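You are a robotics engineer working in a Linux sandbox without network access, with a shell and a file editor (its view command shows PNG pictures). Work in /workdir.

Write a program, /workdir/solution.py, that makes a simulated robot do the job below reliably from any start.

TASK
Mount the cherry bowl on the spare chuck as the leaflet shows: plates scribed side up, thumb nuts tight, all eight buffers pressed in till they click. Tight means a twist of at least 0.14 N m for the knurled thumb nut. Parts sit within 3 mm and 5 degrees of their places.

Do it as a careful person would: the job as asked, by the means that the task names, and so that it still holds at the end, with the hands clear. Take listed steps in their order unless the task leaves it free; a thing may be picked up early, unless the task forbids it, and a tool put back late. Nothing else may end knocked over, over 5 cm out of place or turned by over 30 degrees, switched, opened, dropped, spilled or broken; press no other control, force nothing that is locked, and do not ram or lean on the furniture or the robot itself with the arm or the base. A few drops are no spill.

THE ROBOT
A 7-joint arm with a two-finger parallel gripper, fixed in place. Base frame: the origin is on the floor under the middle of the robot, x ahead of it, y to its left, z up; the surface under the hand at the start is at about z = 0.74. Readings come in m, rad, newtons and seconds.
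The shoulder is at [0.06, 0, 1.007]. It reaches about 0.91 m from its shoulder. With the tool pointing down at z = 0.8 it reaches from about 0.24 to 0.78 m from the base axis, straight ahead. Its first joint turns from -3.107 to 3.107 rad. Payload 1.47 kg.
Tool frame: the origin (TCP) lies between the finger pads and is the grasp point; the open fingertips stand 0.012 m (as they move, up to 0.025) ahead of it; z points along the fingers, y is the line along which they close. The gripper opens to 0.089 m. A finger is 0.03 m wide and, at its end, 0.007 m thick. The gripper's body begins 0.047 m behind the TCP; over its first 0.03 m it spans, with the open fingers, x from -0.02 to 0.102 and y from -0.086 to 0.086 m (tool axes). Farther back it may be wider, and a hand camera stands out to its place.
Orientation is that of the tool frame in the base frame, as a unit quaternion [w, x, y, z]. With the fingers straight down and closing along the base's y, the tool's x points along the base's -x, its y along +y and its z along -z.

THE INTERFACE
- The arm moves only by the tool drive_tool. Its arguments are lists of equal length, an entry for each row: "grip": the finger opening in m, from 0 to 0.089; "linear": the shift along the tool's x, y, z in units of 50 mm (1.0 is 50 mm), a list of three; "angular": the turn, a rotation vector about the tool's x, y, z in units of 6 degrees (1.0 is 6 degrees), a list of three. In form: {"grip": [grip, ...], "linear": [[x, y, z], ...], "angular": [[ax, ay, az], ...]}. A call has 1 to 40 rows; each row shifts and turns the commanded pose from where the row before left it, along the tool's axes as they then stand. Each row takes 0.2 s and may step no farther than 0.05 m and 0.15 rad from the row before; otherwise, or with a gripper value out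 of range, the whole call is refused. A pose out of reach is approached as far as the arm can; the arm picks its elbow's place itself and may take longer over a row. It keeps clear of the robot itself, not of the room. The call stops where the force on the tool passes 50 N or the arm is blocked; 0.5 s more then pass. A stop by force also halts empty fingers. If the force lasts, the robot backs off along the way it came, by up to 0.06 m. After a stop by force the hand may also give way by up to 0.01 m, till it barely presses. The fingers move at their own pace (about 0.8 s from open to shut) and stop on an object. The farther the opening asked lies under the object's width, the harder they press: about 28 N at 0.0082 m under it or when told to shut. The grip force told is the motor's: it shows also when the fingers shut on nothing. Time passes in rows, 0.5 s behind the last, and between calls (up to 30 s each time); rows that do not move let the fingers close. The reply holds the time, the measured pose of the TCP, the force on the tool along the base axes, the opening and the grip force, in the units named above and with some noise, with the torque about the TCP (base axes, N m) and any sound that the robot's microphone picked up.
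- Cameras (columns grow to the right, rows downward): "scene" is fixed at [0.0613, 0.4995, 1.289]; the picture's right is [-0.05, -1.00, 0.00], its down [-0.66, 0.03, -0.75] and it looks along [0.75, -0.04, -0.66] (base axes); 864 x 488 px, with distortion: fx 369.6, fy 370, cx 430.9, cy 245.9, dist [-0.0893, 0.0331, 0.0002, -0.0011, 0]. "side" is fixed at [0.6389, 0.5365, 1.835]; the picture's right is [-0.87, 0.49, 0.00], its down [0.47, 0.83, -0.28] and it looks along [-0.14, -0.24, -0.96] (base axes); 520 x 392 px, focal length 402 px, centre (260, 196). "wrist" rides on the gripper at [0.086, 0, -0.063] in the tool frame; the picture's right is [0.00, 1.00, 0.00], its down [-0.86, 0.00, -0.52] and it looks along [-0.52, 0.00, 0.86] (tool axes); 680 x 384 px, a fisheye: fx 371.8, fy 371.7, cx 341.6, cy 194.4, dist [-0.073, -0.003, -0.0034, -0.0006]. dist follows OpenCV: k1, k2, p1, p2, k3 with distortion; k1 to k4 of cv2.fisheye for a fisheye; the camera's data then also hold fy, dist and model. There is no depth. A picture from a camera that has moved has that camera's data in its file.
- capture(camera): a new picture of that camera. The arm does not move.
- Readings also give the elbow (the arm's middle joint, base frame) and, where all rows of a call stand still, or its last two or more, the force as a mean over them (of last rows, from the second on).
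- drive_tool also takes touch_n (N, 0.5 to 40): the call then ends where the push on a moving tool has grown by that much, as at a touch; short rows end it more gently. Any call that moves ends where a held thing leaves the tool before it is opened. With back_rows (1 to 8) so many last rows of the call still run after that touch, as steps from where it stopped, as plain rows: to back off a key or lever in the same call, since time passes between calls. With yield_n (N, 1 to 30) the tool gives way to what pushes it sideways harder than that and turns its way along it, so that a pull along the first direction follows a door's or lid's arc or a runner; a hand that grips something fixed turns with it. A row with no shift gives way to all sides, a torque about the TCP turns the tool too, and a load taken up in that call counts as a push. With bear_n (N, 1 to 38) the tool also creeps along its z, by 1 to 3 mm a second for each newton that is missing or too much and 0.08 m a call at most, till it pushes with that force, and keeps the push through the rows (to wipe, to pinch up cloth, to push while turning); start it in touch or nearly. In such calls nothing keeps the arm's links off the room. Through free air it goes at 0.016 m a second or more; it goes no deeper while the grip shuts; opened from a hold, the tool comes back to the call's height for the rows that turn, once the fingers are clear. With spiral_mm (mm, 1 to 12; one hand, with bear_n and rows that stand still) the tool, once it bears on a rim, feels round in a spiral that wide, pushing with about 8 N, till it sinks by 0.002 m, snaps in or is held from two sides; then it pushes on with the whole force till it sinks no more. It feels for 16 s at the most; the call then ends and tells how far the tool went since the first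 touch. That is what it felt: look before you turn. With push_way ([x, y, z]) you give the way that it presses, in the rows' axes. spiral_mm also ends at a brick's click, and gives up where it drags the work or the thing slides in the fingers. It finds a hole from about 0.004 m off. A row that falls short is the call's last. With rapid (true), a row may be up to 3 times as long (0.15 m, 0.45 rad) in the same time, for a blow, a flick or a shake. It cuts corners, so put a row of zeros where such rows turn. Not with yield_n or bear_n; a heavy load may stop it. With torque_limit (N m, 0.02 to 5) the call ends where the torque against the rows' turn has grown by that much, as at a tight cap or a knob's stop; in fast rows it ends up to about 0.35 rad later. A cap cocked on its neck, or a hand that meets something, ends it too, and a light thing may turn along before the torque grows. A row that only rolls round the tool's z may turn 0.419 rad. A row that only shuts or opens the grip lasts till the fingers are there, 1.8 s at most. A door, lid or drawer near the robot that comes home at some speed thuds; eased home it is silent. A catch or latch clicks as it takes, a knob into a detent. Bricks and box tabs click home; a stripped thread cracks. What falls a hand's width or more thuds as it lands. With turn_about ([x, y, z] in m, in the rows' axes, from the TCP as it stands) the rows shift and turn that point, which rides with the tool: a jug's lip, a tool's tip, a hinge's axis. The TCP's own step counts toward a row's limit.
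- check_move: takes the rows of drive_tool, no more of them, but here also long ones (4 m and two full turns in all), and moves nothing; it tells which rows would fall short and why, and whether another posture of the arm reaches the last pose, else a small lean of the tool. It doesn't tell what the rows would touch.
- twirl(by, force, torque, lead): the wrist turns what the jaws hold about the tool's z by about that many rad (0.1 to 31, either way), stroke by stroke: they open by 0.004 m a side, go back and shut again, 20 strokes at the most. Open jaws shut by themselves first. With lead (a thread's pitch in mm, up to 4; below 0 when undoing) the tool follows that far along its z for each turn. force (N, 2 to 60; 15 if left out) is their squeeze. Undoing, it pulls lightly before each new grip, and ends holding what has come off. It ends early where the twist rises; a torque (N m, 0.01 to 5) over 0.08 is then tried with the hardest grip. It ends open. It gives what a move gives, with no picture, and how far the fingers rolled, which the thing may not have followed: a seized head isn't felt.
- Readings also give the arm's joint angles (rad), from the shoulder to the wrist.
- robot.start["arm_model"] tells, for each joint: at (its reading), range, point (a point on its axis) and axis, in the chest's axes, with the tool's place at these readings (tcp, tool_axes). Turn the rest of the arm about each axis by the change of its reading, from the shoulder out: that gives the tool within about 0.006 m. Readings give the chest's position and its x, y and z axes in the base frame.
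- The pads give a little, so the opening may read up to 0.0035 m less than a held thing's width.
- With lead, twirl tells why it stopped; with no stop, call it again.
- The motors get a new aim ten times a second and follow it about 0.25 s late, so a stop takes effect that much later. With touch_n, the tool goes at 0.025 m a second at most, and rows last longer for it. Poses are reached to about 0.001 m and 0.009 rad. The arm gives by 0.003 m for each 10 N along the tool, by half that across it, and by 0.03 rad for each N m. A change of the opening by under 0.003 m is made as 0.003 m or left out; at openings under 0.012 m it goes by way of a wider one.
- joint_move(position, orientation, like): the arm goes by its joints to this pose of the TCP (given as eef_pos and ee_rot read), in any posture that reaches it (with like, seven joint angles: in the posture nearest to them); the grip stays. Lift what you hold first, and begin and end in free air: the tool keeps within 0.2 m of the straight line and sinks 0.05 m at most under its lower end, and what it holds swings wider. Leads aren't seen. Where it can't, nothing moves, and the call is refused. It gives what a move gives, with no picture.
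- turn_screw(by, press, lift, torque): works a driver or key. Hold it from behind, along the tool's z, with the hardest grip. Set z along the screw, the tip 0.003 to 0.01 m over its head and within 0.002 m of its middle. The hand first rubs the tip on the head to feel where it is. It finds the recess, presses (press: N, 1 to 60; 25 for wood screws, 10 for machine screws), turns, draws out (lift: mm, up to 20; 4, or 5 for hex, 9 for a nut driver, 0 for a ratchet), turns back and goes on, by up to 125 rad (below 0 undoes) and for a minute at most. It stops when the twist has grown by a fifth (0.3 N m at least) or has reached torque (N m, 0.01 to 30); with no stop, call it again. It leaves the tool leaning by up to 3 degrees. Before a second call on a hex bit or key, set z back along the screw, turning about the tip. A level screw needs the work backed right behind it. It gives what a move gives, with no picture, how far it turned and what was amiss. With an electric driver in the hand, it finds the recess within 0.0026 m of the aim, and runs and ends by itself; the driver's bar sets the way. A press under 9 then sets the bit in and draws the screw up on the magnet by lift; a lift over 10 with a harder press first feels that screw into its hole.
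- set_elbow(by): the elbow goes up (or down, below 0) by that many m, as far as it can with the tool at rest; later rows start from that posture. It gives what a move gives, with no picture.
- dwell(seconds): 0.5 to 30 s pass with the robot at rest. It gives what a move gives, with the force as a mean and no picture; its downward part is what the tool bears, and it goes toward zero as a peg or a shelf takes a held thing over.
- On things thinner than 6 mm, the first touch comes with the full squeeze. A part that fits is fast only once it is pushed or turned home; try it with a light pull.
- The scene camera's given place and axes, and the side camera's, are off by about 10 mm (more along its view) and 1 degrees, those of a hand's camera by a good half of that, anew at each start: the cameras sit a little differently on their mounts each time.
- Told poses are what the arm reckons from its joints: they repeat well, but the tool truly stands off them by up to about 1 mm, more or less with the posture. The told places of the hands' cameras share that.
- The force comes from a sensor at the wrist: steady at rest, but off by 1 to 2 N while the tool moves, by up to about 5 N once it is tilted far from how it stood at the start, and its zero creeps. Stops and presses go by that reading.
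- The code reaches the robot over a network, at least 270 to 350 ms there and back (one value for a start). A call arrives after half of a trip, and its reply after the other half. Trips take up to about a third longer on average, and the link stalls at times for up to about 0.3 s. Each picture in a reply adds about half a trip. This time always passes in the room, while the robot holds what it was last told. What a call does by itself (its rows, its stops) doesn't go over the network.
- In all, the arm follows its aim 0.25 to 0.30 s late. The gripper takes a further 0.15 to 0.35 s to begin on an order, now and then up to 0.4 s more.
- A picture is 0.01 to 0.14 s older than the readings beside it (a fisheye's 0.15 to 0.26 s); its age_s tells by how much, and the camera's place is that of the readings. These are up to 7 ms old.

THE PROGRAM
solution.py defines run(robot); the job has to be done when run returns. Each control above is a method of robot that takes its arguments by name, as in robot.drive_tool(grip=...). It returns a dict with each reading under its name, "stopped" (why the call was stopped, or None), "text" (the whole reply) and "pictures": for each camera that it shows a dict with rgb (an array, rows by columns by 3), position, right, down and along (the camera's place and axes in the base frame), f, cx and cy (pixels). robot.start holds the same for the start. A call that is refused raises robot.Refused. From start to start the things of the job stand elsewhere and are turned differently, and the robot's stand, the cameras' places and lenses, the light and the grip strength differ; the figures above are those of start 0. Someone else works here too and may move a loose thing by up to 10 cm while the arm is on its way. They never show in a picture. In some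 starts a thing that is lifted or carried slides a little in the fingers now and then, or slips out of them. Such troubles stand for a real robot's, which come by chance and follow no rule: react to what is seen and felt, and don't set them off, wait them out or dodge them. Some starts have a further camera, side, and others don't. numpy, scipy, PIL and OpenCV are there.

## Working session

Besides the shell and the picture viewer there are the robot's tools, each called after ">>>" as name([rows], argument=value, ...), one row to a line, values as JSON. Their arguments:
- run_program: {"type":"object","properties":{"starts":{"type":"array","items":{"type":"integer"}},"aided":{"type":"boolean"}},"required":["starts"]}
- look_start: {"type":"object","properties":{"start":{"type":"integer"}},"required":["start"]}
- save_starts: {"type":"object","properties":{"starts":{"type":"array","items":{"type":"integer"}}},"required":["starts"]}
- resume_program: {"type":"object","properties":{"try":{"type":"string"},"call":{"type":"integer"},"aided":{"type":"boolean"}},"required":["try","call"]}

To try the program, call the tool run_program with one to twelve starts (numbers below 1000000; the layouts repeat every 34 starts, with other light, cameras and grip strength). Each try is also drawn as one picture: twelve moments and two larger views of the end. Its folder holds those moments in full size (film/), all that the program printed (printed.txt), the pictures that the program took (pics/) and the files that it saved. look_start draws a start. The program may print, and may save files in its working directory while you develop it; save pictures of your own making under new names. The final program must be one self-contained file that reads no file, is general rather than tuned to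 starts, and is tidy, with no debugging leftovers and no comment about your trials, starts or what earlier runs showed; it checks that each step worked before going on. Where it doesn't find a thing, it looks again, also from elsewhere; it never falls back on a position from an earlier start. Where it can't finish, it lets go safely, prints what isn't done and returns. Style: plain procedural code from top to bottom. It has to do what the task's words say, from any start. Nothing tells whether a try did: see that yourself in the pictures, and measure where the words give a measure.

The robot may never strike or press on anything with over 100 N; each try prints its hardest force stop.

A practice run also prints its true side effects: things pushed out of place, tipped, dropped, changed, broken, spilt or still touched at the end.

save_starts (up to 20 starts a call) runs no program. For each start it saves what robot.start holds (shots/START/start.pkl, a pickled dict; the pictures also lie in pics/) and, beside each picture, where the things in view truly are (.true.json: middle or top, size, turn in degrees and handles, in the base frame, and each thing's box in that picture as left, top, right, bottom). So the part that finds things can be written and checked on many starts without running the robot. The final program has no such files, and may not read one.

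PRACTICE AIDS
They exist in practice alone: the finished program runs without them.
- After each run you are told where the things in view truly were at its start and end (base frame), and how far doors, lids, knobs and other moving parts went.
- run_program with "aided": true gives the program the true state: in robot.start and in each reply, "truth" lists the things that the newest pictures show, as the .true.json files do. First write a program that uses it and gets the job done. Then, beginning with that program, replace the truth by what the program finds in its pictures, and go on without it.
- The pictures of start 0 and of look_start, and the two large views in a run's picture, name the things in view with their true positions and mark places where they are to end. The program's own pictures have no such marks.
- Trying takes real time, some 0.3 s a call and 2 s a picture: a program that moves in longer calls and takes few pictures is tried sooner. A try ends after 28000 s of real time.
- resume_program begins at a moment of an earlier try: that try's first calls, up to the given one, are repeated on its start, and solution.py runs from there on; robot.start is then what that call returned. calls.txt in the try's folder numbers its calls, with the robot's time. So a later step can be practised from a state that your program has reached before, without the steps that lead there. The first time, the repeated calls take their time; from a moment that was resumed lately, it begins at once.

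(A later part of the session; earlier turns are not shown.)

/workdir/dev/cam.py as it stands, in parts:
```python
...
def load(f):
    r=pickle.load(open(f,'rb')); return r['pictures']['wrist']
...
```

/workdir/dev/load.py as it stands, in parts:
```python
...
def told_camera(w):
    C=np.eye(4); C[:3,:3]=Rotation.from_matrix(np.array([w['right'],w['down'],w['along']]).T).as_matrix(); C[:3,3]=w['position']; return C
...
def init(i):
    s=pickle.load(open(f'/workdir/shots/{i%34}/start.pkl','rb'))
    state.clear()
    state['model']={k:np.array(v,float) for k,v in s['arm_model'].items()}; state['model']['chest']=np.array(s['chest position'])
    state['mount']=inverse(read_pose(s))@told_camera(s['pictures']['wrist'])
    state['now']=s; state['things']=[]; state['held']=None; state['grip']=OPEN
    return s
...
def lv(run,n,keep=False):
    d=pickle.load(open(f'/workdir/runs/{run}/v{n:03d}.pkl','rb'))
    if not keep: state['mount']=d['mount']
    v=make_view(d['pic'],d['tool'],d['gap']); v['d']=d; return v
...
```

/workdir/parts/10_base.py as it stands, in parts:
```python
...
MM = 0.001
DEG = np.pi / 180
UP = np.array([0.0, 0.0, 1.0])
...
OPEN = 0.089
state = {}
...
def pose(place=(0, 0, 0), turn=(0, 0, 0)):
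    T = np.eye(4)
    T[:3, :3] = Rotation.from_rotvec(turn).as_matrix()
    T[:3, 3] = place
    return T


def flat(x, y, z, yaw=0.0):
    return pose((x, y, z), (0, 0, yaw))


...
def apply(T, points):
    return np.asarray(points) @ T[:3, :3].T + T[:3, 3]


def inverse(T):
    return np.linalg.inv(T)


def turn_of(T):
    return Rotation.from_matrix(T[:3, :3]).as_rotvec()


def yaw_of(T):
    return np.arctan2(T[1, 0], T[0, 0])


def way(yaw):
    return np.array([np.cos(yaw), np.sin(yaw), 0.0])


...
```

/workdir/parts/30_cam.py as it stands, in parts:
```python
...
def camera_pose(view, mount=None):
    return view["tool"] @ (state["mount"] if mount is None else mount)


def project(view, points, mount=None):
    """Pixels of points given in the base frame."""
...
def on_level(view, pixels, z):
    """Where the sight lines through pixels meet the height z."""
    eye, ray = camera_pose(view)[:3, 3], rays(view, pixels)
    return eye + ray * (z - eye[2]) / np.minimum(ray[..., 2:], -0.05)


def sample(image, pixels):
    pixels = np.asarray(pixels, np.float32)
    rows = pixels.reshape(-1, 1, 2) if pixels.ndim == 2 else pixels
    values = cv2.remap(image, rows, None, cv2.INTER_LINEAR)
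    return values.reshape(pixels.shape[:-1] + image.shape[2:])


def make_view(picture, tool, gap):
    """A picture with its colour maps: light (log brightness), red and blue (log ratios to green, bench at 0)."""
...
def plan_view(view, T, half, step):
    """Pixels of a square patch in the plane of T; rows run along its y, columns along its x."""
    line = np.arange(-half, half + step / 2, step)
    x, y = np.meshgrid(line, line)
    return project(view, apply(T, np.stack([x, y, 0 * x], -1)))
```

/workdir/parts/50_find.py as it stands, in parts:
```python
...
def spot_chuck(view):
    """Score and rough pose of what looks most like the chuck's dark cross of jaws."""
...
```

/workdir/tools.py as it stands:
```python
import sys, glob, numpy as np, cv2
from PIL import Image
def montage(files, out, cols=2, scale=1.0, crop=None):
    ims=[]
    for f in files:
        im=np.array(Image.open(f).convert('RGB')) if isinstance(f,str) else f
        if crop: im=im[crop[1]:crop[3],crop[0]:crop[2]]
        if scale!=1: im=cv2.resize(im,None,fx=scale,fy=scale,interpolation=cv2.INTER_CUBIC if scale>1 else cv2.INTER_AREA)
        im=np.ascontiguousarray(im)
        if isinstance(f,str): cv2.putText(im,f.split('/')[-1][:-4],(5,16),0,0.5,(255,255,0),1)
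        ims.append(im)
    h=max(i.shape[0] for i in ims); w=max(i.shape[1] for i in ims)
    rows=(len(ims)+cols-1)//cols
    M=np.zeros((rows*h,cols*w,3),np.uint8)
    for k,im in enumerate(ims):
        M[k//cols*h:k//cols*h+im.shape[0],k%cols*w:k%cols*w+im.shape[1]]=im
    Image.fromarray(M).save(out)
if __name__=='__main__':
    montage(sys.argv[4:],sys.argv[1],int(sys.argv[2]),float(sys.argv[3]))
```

View /workdir/tmp/m.png

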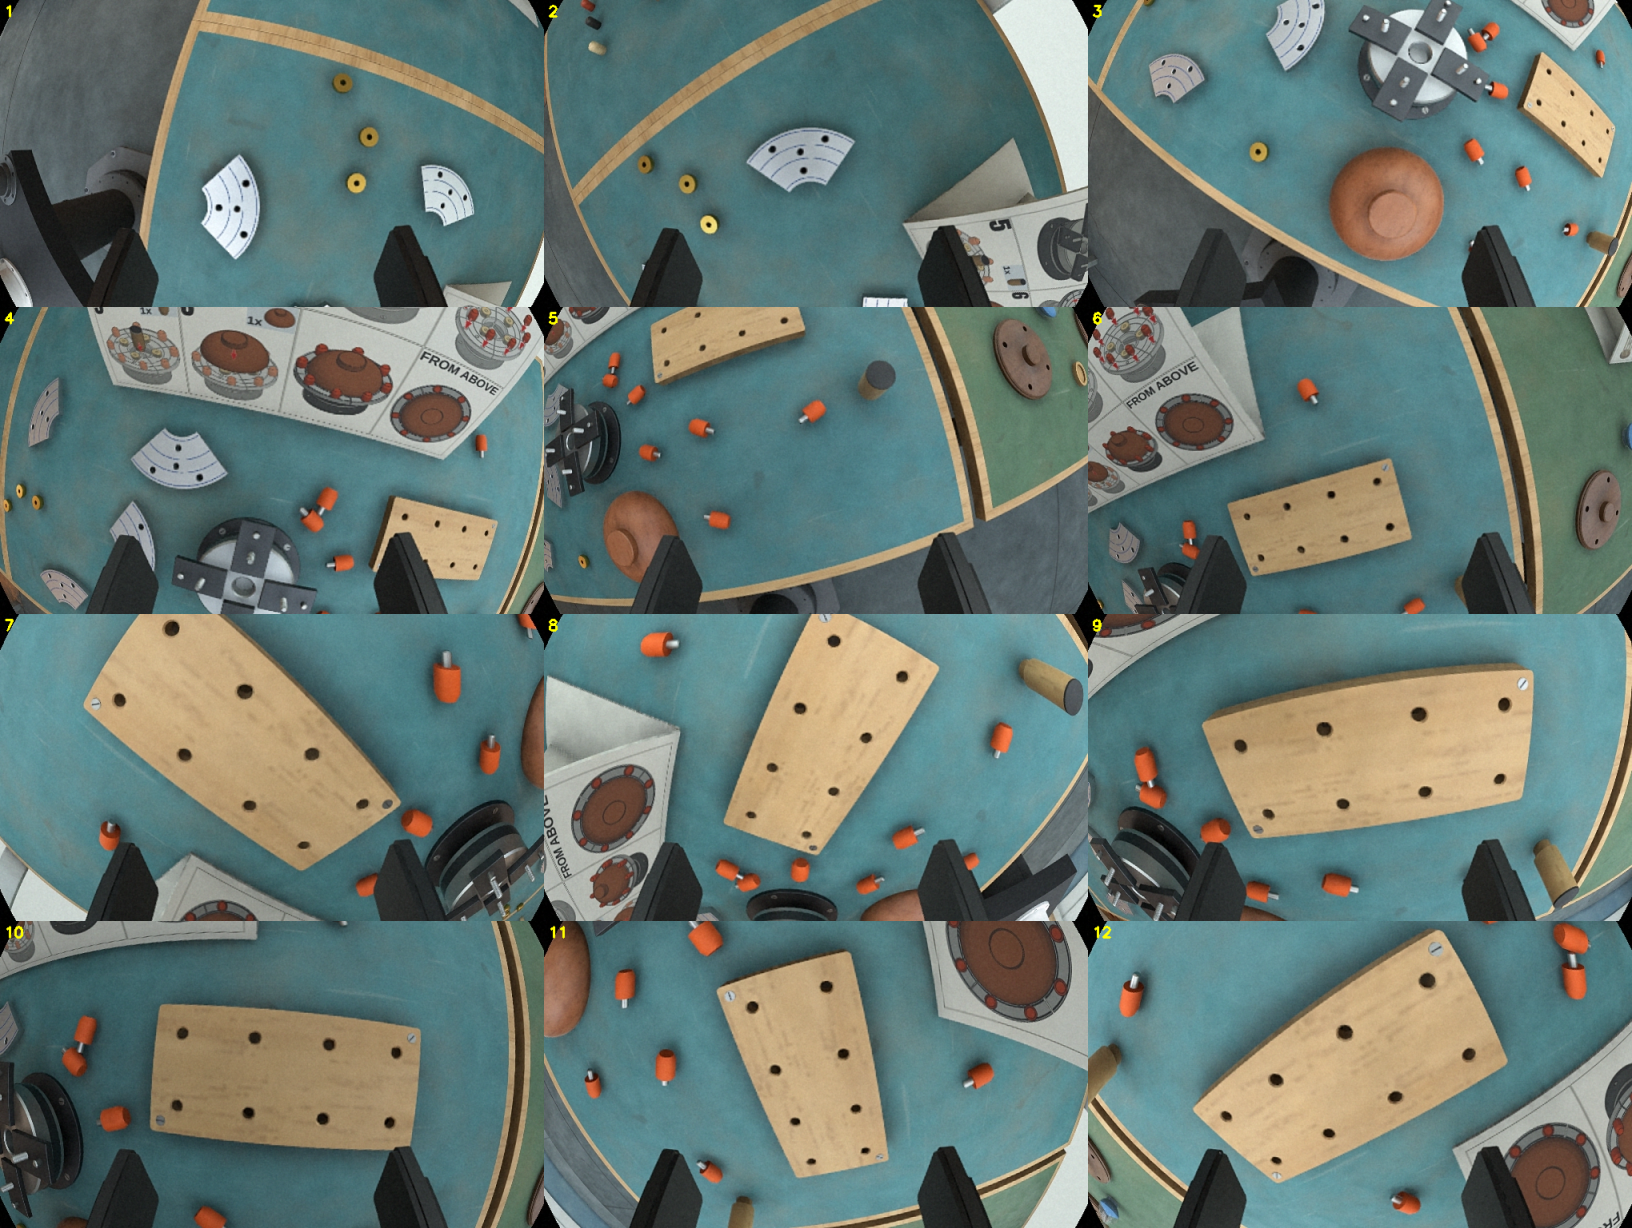

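```bash
cd /workdir; cat > dev/t2.py <<'EOF'
exec(open('/workdir/dev/load.py').read())
def wood(view):
    return (view["red"] > 0.4) & (view["red"] < 0.8) & (view["blue"] < -0.25) & (view["blue"] > -0.62)
def rack_holes(view, z):
    """hole centres on level z"""
    mid = on_level(view, [view["cx"], view["cy"]], z)
    step=0.4*MM; half=0.12
    T=flat(*mid); px=plan_view(view,T,half,step)
    g=sample(view['grey'],px); free=sample(view['free'],px); w=sample(wood(view).astype(np.float32),px)
    bg=cv2.morphologyEx(g,cv2.MORPH_CLOSE,np.ones((33,33)))
    dark=1-g/np.maximum(bg,1e-3)
    n,lab,st,cen=cv2.connectedComponentsWithStats((dark>0.35).astype(np.uint8))
    out=[]
    for k in range(1,n):
        a=st[k,4]*step**2*1e6
        if not 25<a<90 or max(st[k,2:4])*step>0.011: continue
        yy,xx=np.indices(g.shape); r=np.hypot(xx-cen[k,0],yy-cen[k,1])*step
        ring=(r>0.006)&(r<0.008)
        if w[ring].mean()<0.8 or free[ring].min()<0.99: continue
        wt=np.clip(dark-0.25,0,0.2)*(r<0.006)
        c=np.array([(wt*xx).sum(),(wt*yy).sum()])/wt.sum()
        out.append(np.r_[apply(T,[*(c*step-half),0]),a])
    return np.array(out)
for run in ('006_start0','006_start8','006_start24','006_start30'):
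  init(0)
  N=len(glob.glob(f'runs/{run}/v*.pkl'))
  V=[lv(run,n) for n in range(7,N-5)]
  m0=state['mount']
  H=[rack_holes(v,0.76) for v in V]
  ref=max(H,key=len)[:,:3]
  obs=[]
  for i,(v,h) in enumerate(zip(V,H)):
      for p in h:
          d=np.linalg.norm(ref-p[:3],axis=1)
          if d.min()<0.022: obs.append((i,d.argmin(),project(v,p[:3])))
  for mode in ('eef','told'):
    if mode=='told':
        for v in V: v['tool']=told_camera(v['d']['pic'])@inverse(m0)
    def res(x):
        M=m0@pose(x[:3],x[3:6]); P=np.c_[x[7:].reshape(-1,2),np.full(len(ref),x[6])]
        return np.concatenate([project(V[i],P[j],M)-u for i,j,u in obs])
    f=least_squares(res,np.r_[np.zeros(6),0.76,ref[:,:2].ravel()],x_scale=0.001)
    M=m0@pose(f.x[:3],f.x[3:6]); cov=np.linalg.inv(f.jac.T@f.jac)*np.mean(f.fun**2)
    print(run,mode,len(V),len(obs),'rms %.3f'%np.sqrt(np.mean(f.fun**2)),(M[:3,3]*1000).round(2),(f.x[3:6]/DEG).round(2),'z %.4f'%f.x[6],'sd',(np.sqrt(np.diag(cov))[:7]*1000).round(2))
    if mode=='eef':
        pickle.dump(M,open(f'runs/{run}/mount.pkl','wb'))
        P=f.x[7:].reshape(-1,2); c=P.mean(0); u,s_,vt=np.linalg.svd(P-c); print(c,((P-c)@vt.T*1000).round(1).tolist(), np.mean([h[:,3].mean() for h in H]))
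EOF
python3 dev/t2.py
```

```text
006_start0 eef 6 47 rms 0.178 [ 91.74   2.21 -74.82] [ 0.9  -0.24 -0.22] z 0.7573 sd [0.13 0.12 0.54 0.54 0.66 2.03 0.09]
[ 0.5799 -0.0228] [[-75.2, 25.1], [-75.1, -25.1], [-25.1, -25.0], [-25.1, 25.2], [25.0, -25.2], [25.1, 25.1], [75.2, -25.1], [75.2, 25.0]] 46.66142857142858
006_start0 told 6 47 rms 0.197 [ 91.9    0.81 -74.26] [ 0.93 -0.02 -0.82] z 0.7578 sd [0.15 0.14 0.59 0.6  0.73 2.26 0.1 ]
006_start8 eef 6 47 rms 0.246 [ 85.55   2.62 -56.42] [-0.28  0.61  0.22] z 0.7567 sd [0.16 0.14 0.57 0.65 0.85 2.17 0.12]
[0.6287 0.3265] [[-82.4, -30.3], [-32.4, -24.7], [-87.9, 19.7], [17.5, -19.2], [-37.9, 25.3], [67.5, -13.7], [81.9, -24.0], [11.9, 30.8], [62.0, 36.3]] 57.87375661375662
006_start8 told 6 47 rms 0.260 [ 85.82   4.1  -56.96] [-0.1   0.36  0.88] z 0.7567 sd [0.17 0.15 0.6  0.69 0.91 2.32 0.13]
006_start24 eef 6 48 rms 0.206 [ 83.22  -2.91 -62.45] [-0.25  0.81 -0.81] z 0.7575 sd [0.14 0.12 0.49 0.56 0.72 1.89 0.1 ]
[ 0.5302 -0.3725] [[-74.8, 25.0], [-74.8, -25.0], [-25.0, 25.0], [-24.9, -25.0], [25.0, -25.0], [24.9, 24.9], [74.8, 25.0], [74.8, -24.9]] 50.88333333333333
006_start24 told 6 48 rms 0.243 [ 84.45  -1.62 -62.09] [-0.25  0.47 -0.1 ] z 0.7571 sd [0.16 0.15 0.58 0.66 0.85 2.22 0.12]
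006_start30 eef 3 24 rms 0.177 [ 81.05   1.75 -68.52] [ 0.35 -0.41 -0.28] z 0.7575 sd [0.53 0.29 2.29 1.52 2.5  5.96 0.23]
[0.7444 0.2881] [[-75.4, -25.1], [-25.2, -25.2], [-75.4, 25.2], [-25.2, 25.1], [25.2, -25.2], [25.2, 25.3], [75.3, -25.3], [75.4, 25.2]] 51.526666666666664
006_start30 told 3 24 rms 0.124 [ 82.52   1.46 -71.13] [ 0.19 -0.17 -0.54] z 0.7572 sd [0.37 0.21 1.63 1.06 1.74 4.11 0.16]
```

```bash
cd /workdir; cat > parts/35_fit.py <<'EOF'


# ---------------------------------------------------------------- fitting outlines to pictures
# An outline is three arrays: points, the edge's direction at each, and the way to its brighter side.

def circle(x, y, z, radius, brighter_outside, start=0.0, end=2 * np.pi, count=20):
    angles = start + (np.arange(count) + 0.5) / count * (end - start)
    out = np.stack([np.cos(angles), np.sin(angles), 0 * angles], 1)
    return np.stack([[x, y, z] + radius * out, np.cross(UP, out), out if brighter_outside else -out])


def line(a, b, brighter, count=10):
    a, b = np.array(a, float), np.array(b, float)
    points = a + np.outer((np.arange(count) + 0.5) / count, b - a)
    return np.stack([points, np.tile((b - a) / np.linalg.norm(b - a), (count, 1)), np.tile(brighter, (count, 1))])


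def placed(T, outline):
    return np.stack([apply(T, outline[0]), outline[1] @ T[:3, :3].T, outline[2] @ T[:3, :3].T])


def find_edges(view, outline, image, reach, least, mount=None):
    """For each point of an outline: the pixel of the nearest strong edge, its normal, and whether there is one."""
    pixels = project(view, outline[0], mount)
    along = project(view, outline[0] + 1e-4 * outline[1], mount) - pixels
    normal = along[:, ::-1] * [1, -1] / (np.linalg.norm(along, axis=1, keepdims=True) + 1e-12)
    normal *= np.sign((normal * (project(view, outline[0] + 1e-4 * outline[2], mount) - pixels)).sum(1))[:, None]
    offsets = np.arange(-reach - 1.5, reach + 1.51, 0.5)
    profile = sample(image, pixels[:, None] + offsets[:, None] * normal[:, None])
    slope, offsets = profile[:, 4:] - profile[:, :-4], offsets[2:-2]
    peak = (slope * np.exp(-0.5 * (offsets / reach) ** 2))[:, 1:-1].argmax(1) + 1
    rows = np.arange(len(peak))
    for _ in range(2):
        peak = np.clip(peak + np.argmax([slope[rows, peak + k] for k in (-1, 0, 1)], 0) - 1, 1, len(offsets) - 2)
    before, top, after = (slope[rows, peak + k] for k in (-1, 0, 1))
    shift = offsets[peak] + 0.25 * np.clip((after - before) / np.maximum(2 * top - before - after, 1e-6), -1, 1)
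    found = pixels + shift[:, None] * normal
    in_sight = sample(view["free"], found) > 0.99
    return found, normal, in_sight & (top > least) & (top >= before) & (top >= after), in_sight


def fit(views, model, guess, spread, channel="grey", reaches=(6, 3, 2), least=0.08):
    """Fits model(values, view) -> (outline, mount) to the views. Returns the values, and the share of
    the outline in sight that an edge confirms."""
    values, guess, spread = np.array(guess, float), np.array(guess, float), np.array(spread, float)
    for reach in reaches:
        edges = []
        for view in views:
            outline, mount = model(values, view)
            edges.append(find_edges(view, outline, view[channel], reach, least, mount))

        def errors(x):
            parts = []
            for view, (found, normal, good, _) in zip(views, edges):
                outline, mount = model(x, view)
                parts.append(((project(view, outline[0], mount) - found) * normal).sum(1)[good])
            return np.concatenate(parts + [0.3 * (x - guess) / spread])

        result = least_squares(errors, values, x_scale=spread, loss="cauchy", f_scale=reach / 5, max_nfev=15)
        values = result.x
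    in_sight = sum(edge[3].sum() for edge in edges)
    total = sum(len(edge[3]) for edge in edges)
    return values, (np.abs(result.fun[:-len(values)]) < 0.8).sum() / max(in_sight, 0.4 * total)
EOF
cat > dev/t3.py <<'EOF'
exec(open('/workdir/dev/load.py').read())
def chuck_outline(eye, rin=0.017, rout=0.067, hw=0.015, th=0.006):
    parts=[]
    for k in range(4):
        J=flat(0,0,0,k*np.pi/2); e=apply(inverse(J),eye)
        for a,b,n,c in (((rout,-hw+0.002),(rout,hw-0.002),(1,0,0),8),((rin,-hw+0.003),(rin,hw-0.003),(-1,0,0),6),((rin+0.004,hw),(rout-0.002,hw),(0,1,0),12),((rin+0.004,-hw),(rout-0.002,-hw),(0,-1,0),12)):
            z=-th if np.dot(e[:2]-a,n[:2])>0 else 0
            parts.append(placed(J,line((*a,z),(*b,z),n,c)))
    return np.concatenate(parts,1)
def draw(v,P,mount=None,s=3,col=(255,0,0),im=None):
    if im is None: im=cv2.resize(v['rgb'],None,fx=s,fy=s,interpolation=cv2.INTER_CUBIC)
    for u in project(v,P,mount): cv2.circle(im,(int((u[0]+0.5)*s*4),int((u[1]+0.5)*s*4)),4,col,-1,shift=2)
    return im
if __name__=='__main__':
 ims=[]
 for run in ('006_start0','006_start8','006_start24','006_start30'):
  init(0)
  N=len(glob.glob(f'runs/{run}/v*.pkl'))
  V=[lv(run,n) for n in range(N-5,N+1)]
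  m0=state['mount']; M=pickle.load(open(f'runs/{run}/mount.pkl','rb')); state['mount']=M
  C=spot_chuck(V[2])[1]
  def model(x,v):
      T=flat(*x[:4]); return placed(T,chuck_outline(apply(inverse(C),camera_pose(v)[:3,3]),*x[4:8])),None
  x,sc=fit(V,model,[*C[:3,3],yaw_of(C),0.017,0.067,0.015,0.006],[0.003,0.003,0.003,0.05,0.002,0.002,0.002,0.002],reaches=(8,5,3,2))
  print(run,x[:3],x[3]/DEG,x[4:]*1000,sc)
  for v in V:
      y,sc=fit([v],lambda y,v:model(np.r_[y[:2],x[2],y[2],x[4:]],v),x[[0,1,3]],[0.003,0.003,0.05]); print('   ',((y-x[[0,1,3]])*[1000,1000,1/DEG]).round(2),round(sc,2),end='')
  def model2(y,v):
      return model(np.r_[y[:4],x[4:]],v)[0], M@pose(y[4:7],y[7:10])
  y,sc=fit(V,model2,np.r_[x[:4],np.zeros(6)],[0.003,0.003,0.003,0.05,0.005,0.005,0.005,0.01,0.01,0.01])
  print('\n  recal',((y[:4]-x[:4])*[1000,1000,1000,1/DEG]).round(2),((M@pose(y[4:7],y[7:10]))[:3,3]-M[:3,3])*1000,y[7:]/DEG,sc)
  for v in (V[0],V[3]): ims.append(draw(v,model(x,v)[0][0],s=2)[80:640,380:980])
 tools.montage(ims[:6],'tmp/m.png',3,0.9)
EOF
python3 dev/t3.py
```

```text
006_start0 [0.5051 0.2124 0.8054] -0.5095015108470525 [18.1371 70.2486 15.9557  6.4   ] 0.7423245614035088
    [-0.07  0.36 -0.07] 0.68    [ 0.03 -0.13 -0.05] 0.64    [ 0.14 -0.03  0.07] 0.8    [ 0.09 -0.34  0.05] 0.84    [-0.05  0.23 -0.01] 0.86    [-0.14  0.01 -0.01] 0.89
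  recal [-0.01  0.05 -0.39 -0.3 ] [0.4934 0.7039 0.8413] [-0.2059 -0.2614  0.2566] 0.7741228070175439
006_start8 [0.4194 0.4362 0.8046] 45.8748603492485 [18.1804 70.5552 16.0724  6.646 ] 0.7258771929824561
    [-0.13 -0.17  0.08] 0.8    [-0.28 -0.21  0.07] 0.6    [-0.07  0.09  0.01] 0.73    [ 0.23 -0.05 -0.18] 0.84    [-0.01 -0.02 -0.05] 0.93    [0.2  0.25 0.06] 0.83
  recal [ 0.04 -0.32  0.39 -2.23] [-0.0813  3.0922 -0.3463] [-0.0488 -1.0337  1.9827] 0.7708333333333334
006_start24 [ 0.4548 -0.1373  0.8054] 0.5682295900478964 [17.9746 69.7883 15.883   6.2409] 0.7521929824561403
    [-0.29 -0.1  -0.05] 0.74    [-0.   -0.12 -0.01] 0.76    [ 0.27  0.02 -0.02] 0.74    [-0.16  0.3  -0.08] 0.87    [0.13 0.08 0.04] 0.85    [-0.01 -0.06 -0.  ] 0.84
  recal [ 0.02  0.01 -0.46 -0.01] [0.3335 0.3295 0.722 ] [-0.1469 -0.0645 -0.0385] 0.7872807017543859
006_start30 [0.5248 0.4014 0.8055] 45.16900868121641 [18.1234 70.446  16.0501  6.304 ] 0.7577092511013216
    [0.07 0.07 0.04] 0.74    [ 0.14  0.19 -0.02] 0.78    [-0.11 -0.01 -0.03] 0.76    [-0.31 -0.21  0.07] 0.91    [ 0.02  0.04 -0.09] 0.8    [ 0.19 -0.09  0.04] 0.87
  recal [ 0.    0.07 -0.87  0.22] [ 0.7232 -0.6203  1.2928] [-0.2745  0.2204 -0.1621] 0.802863436123348
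```

View /workdir/tmp/m.png

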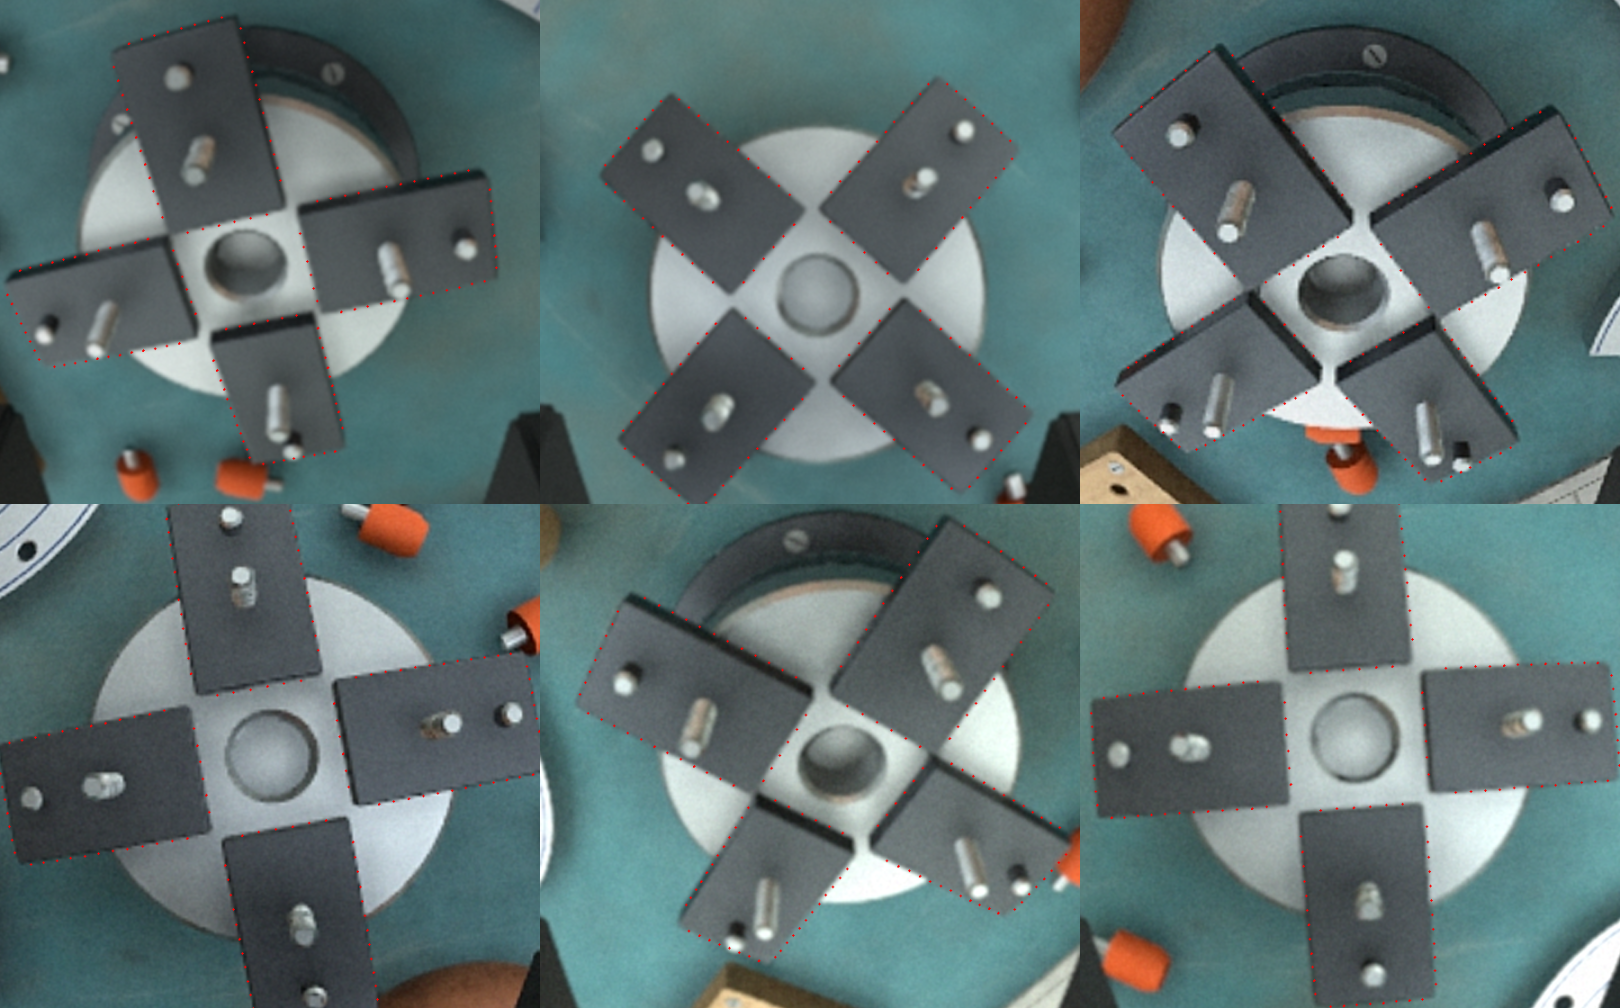

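```bash
cd /workdir; cat > dev/t4.py <<'EOF'
__name__='x'; exec(open('/workdir/dev/t3.py').read())
init(0); v=lv('006_start0',13); m0=state['mount']; M=pickle.load(open('runs/006_start0/mount.pkl','rb')); state['mount']=M
def l4(n):
    r=pickle.load(open(f'runs/004_start0/{n}.pkl','rb')); w=r['pictures']['wrist']
    T=told_camera(w)@inverse(pose((0.086,0,-0.063),turn_of(m0))); T[:3,3]-=[-0.00075,-0.0005,0]
    return make_view(w,T,OPEN)
V=[l4('p0'),l4('p1')]
def plate_outline(ri,ro,g,h1,h2,h3,a,hr,z=0.012):
    s=np.sqrt(0.5)
    parts=[circle(0,0,z,ro,False,-43*DEG,43*DEG,30),circle(0,0,z,ri,True,-38*DEG,38*DEG,10)]
    for sg in (1,-1):
        n=np.array([s,-sg*s,0]); d=np.array([s,sg*s,0])
        parts.append(line(d*0.03+n*g+z*UP,d*0.08+n*g+z*UP,n,12))
    for x,y in ((h1,0),(h2,0),(h3*np.cos(a),h3*np.sin(a)),(h3*np.cos(a),-h3*np.sin(a))): parts.append(circle(x,y,z,hr,True,count=16))
    return np.concatenate(parts,1)
yaw=-171*DEG; c=np.array([0.447,0.365,0.74])-0.051*way(yaw)
for vs in ([V[0]],[V[1]]):
  x,sc=fit(vs,lambda x,v:(placed(flat(x[0],x[1],0.74,x[2]),plate_outline(*x[3:])),None),[c[0],c[1],yaw,0.026,0.084,0.0005,0.04,0.06,0.074,22.5*DEG,0.0037],[0.003,0.003,0.05]+[0.002]*6+[0.03,0.001],reaches=(10,6,3,2))
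  print(x[:3],x[3:9]*1000,x[9]/DEG,x[10]*1000,sc)
ims=[draw(V[1],placed(flat(x[0],x[1],0.74,x[2]),plate_outline(*x[3:]))[0],s=2)[160:600,380:980]]
# side-plane rectifications with a 5 mm grid
def side(v,c,half,z0,z1,step=0.0002,d=None):
    e=camera_pose(v)[:3,3]; 
    if d is None: d=np.cross(UP,e-c); d/=np.linalg.norm(d)
    a,z=np.meshgrid(np.arange(-half,half,step),np.arange(z1,z0,-step))
    im=sample(v['rgb'],project(v,c+a[...,None]*d+z[...,None]*UP)).copy()
    return gridl(im,half,z1,step)
def gridl(im,half,z1,step):
    o=im.copy()
    for k in range(-20,21):
        X=int(round((k*0.005+half)/step)); cv2.line(o,(X,0),(X,2000),(255,0,0) if k==0 else (255,255,0),1)
        Y=int(round((z1-k*0.005)/step)); cv2.line(o,(0,Y),(2000,Y),(255,0,0) if k==0 else (255,255,0),1)
    return cv2.addWeighted(im,0.7,o,0.3,0)
ims.append(side(l4('c1'),np.array([0.5051,0.2124+0.05,0.805]),0.025,-0.015,0.04,0.000125,np.array([0,1.,0])))
ims.append(side(l4('b1'),np.array([0.429,0.058,0.74]),0.03,-0.015,0.085,0.000227))
ims.append(side(l4('b1'),np.array([0.442,-0.078,0.74]),0.07,-0.02,0.08,0.000233))
v8=lv('006_start0',10,True); v8=l4('b0')
for v,c,yw in ((l4('b0'),[0.428,0.13,0.749],-111),):
    im=sample(v['rgb'],plan_view(v,flat(*c,yw*DEG),0.022,0.0001)); ims.append(gridl(im,0.022,0.022,0.0001))
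v=l4('n0'); im=sample(v['rgb'],plan_view(v,flat(0.493,0.477,0.754),0.022,0.0001)); ims.append(gridl(im,0.022,0.022,0.0001))
tools.montage(ims,'tmp/m.png',3,1)
EOF
python3 dev/t4.py
```

```text
[ 0.4985  0.3726 -2.9896] [27.7369 84.3919  0.4733 40.2878 60.1445 73.8667] 22.421401052971973 3.739664896448898 0.8828125
[ 0.4983  0.3726 -2.9904] [27.7875 84.3719  0.4993 40.3747 60.35   74.5221] 22.21307018111872 3.643751122704741 0.8984375
```

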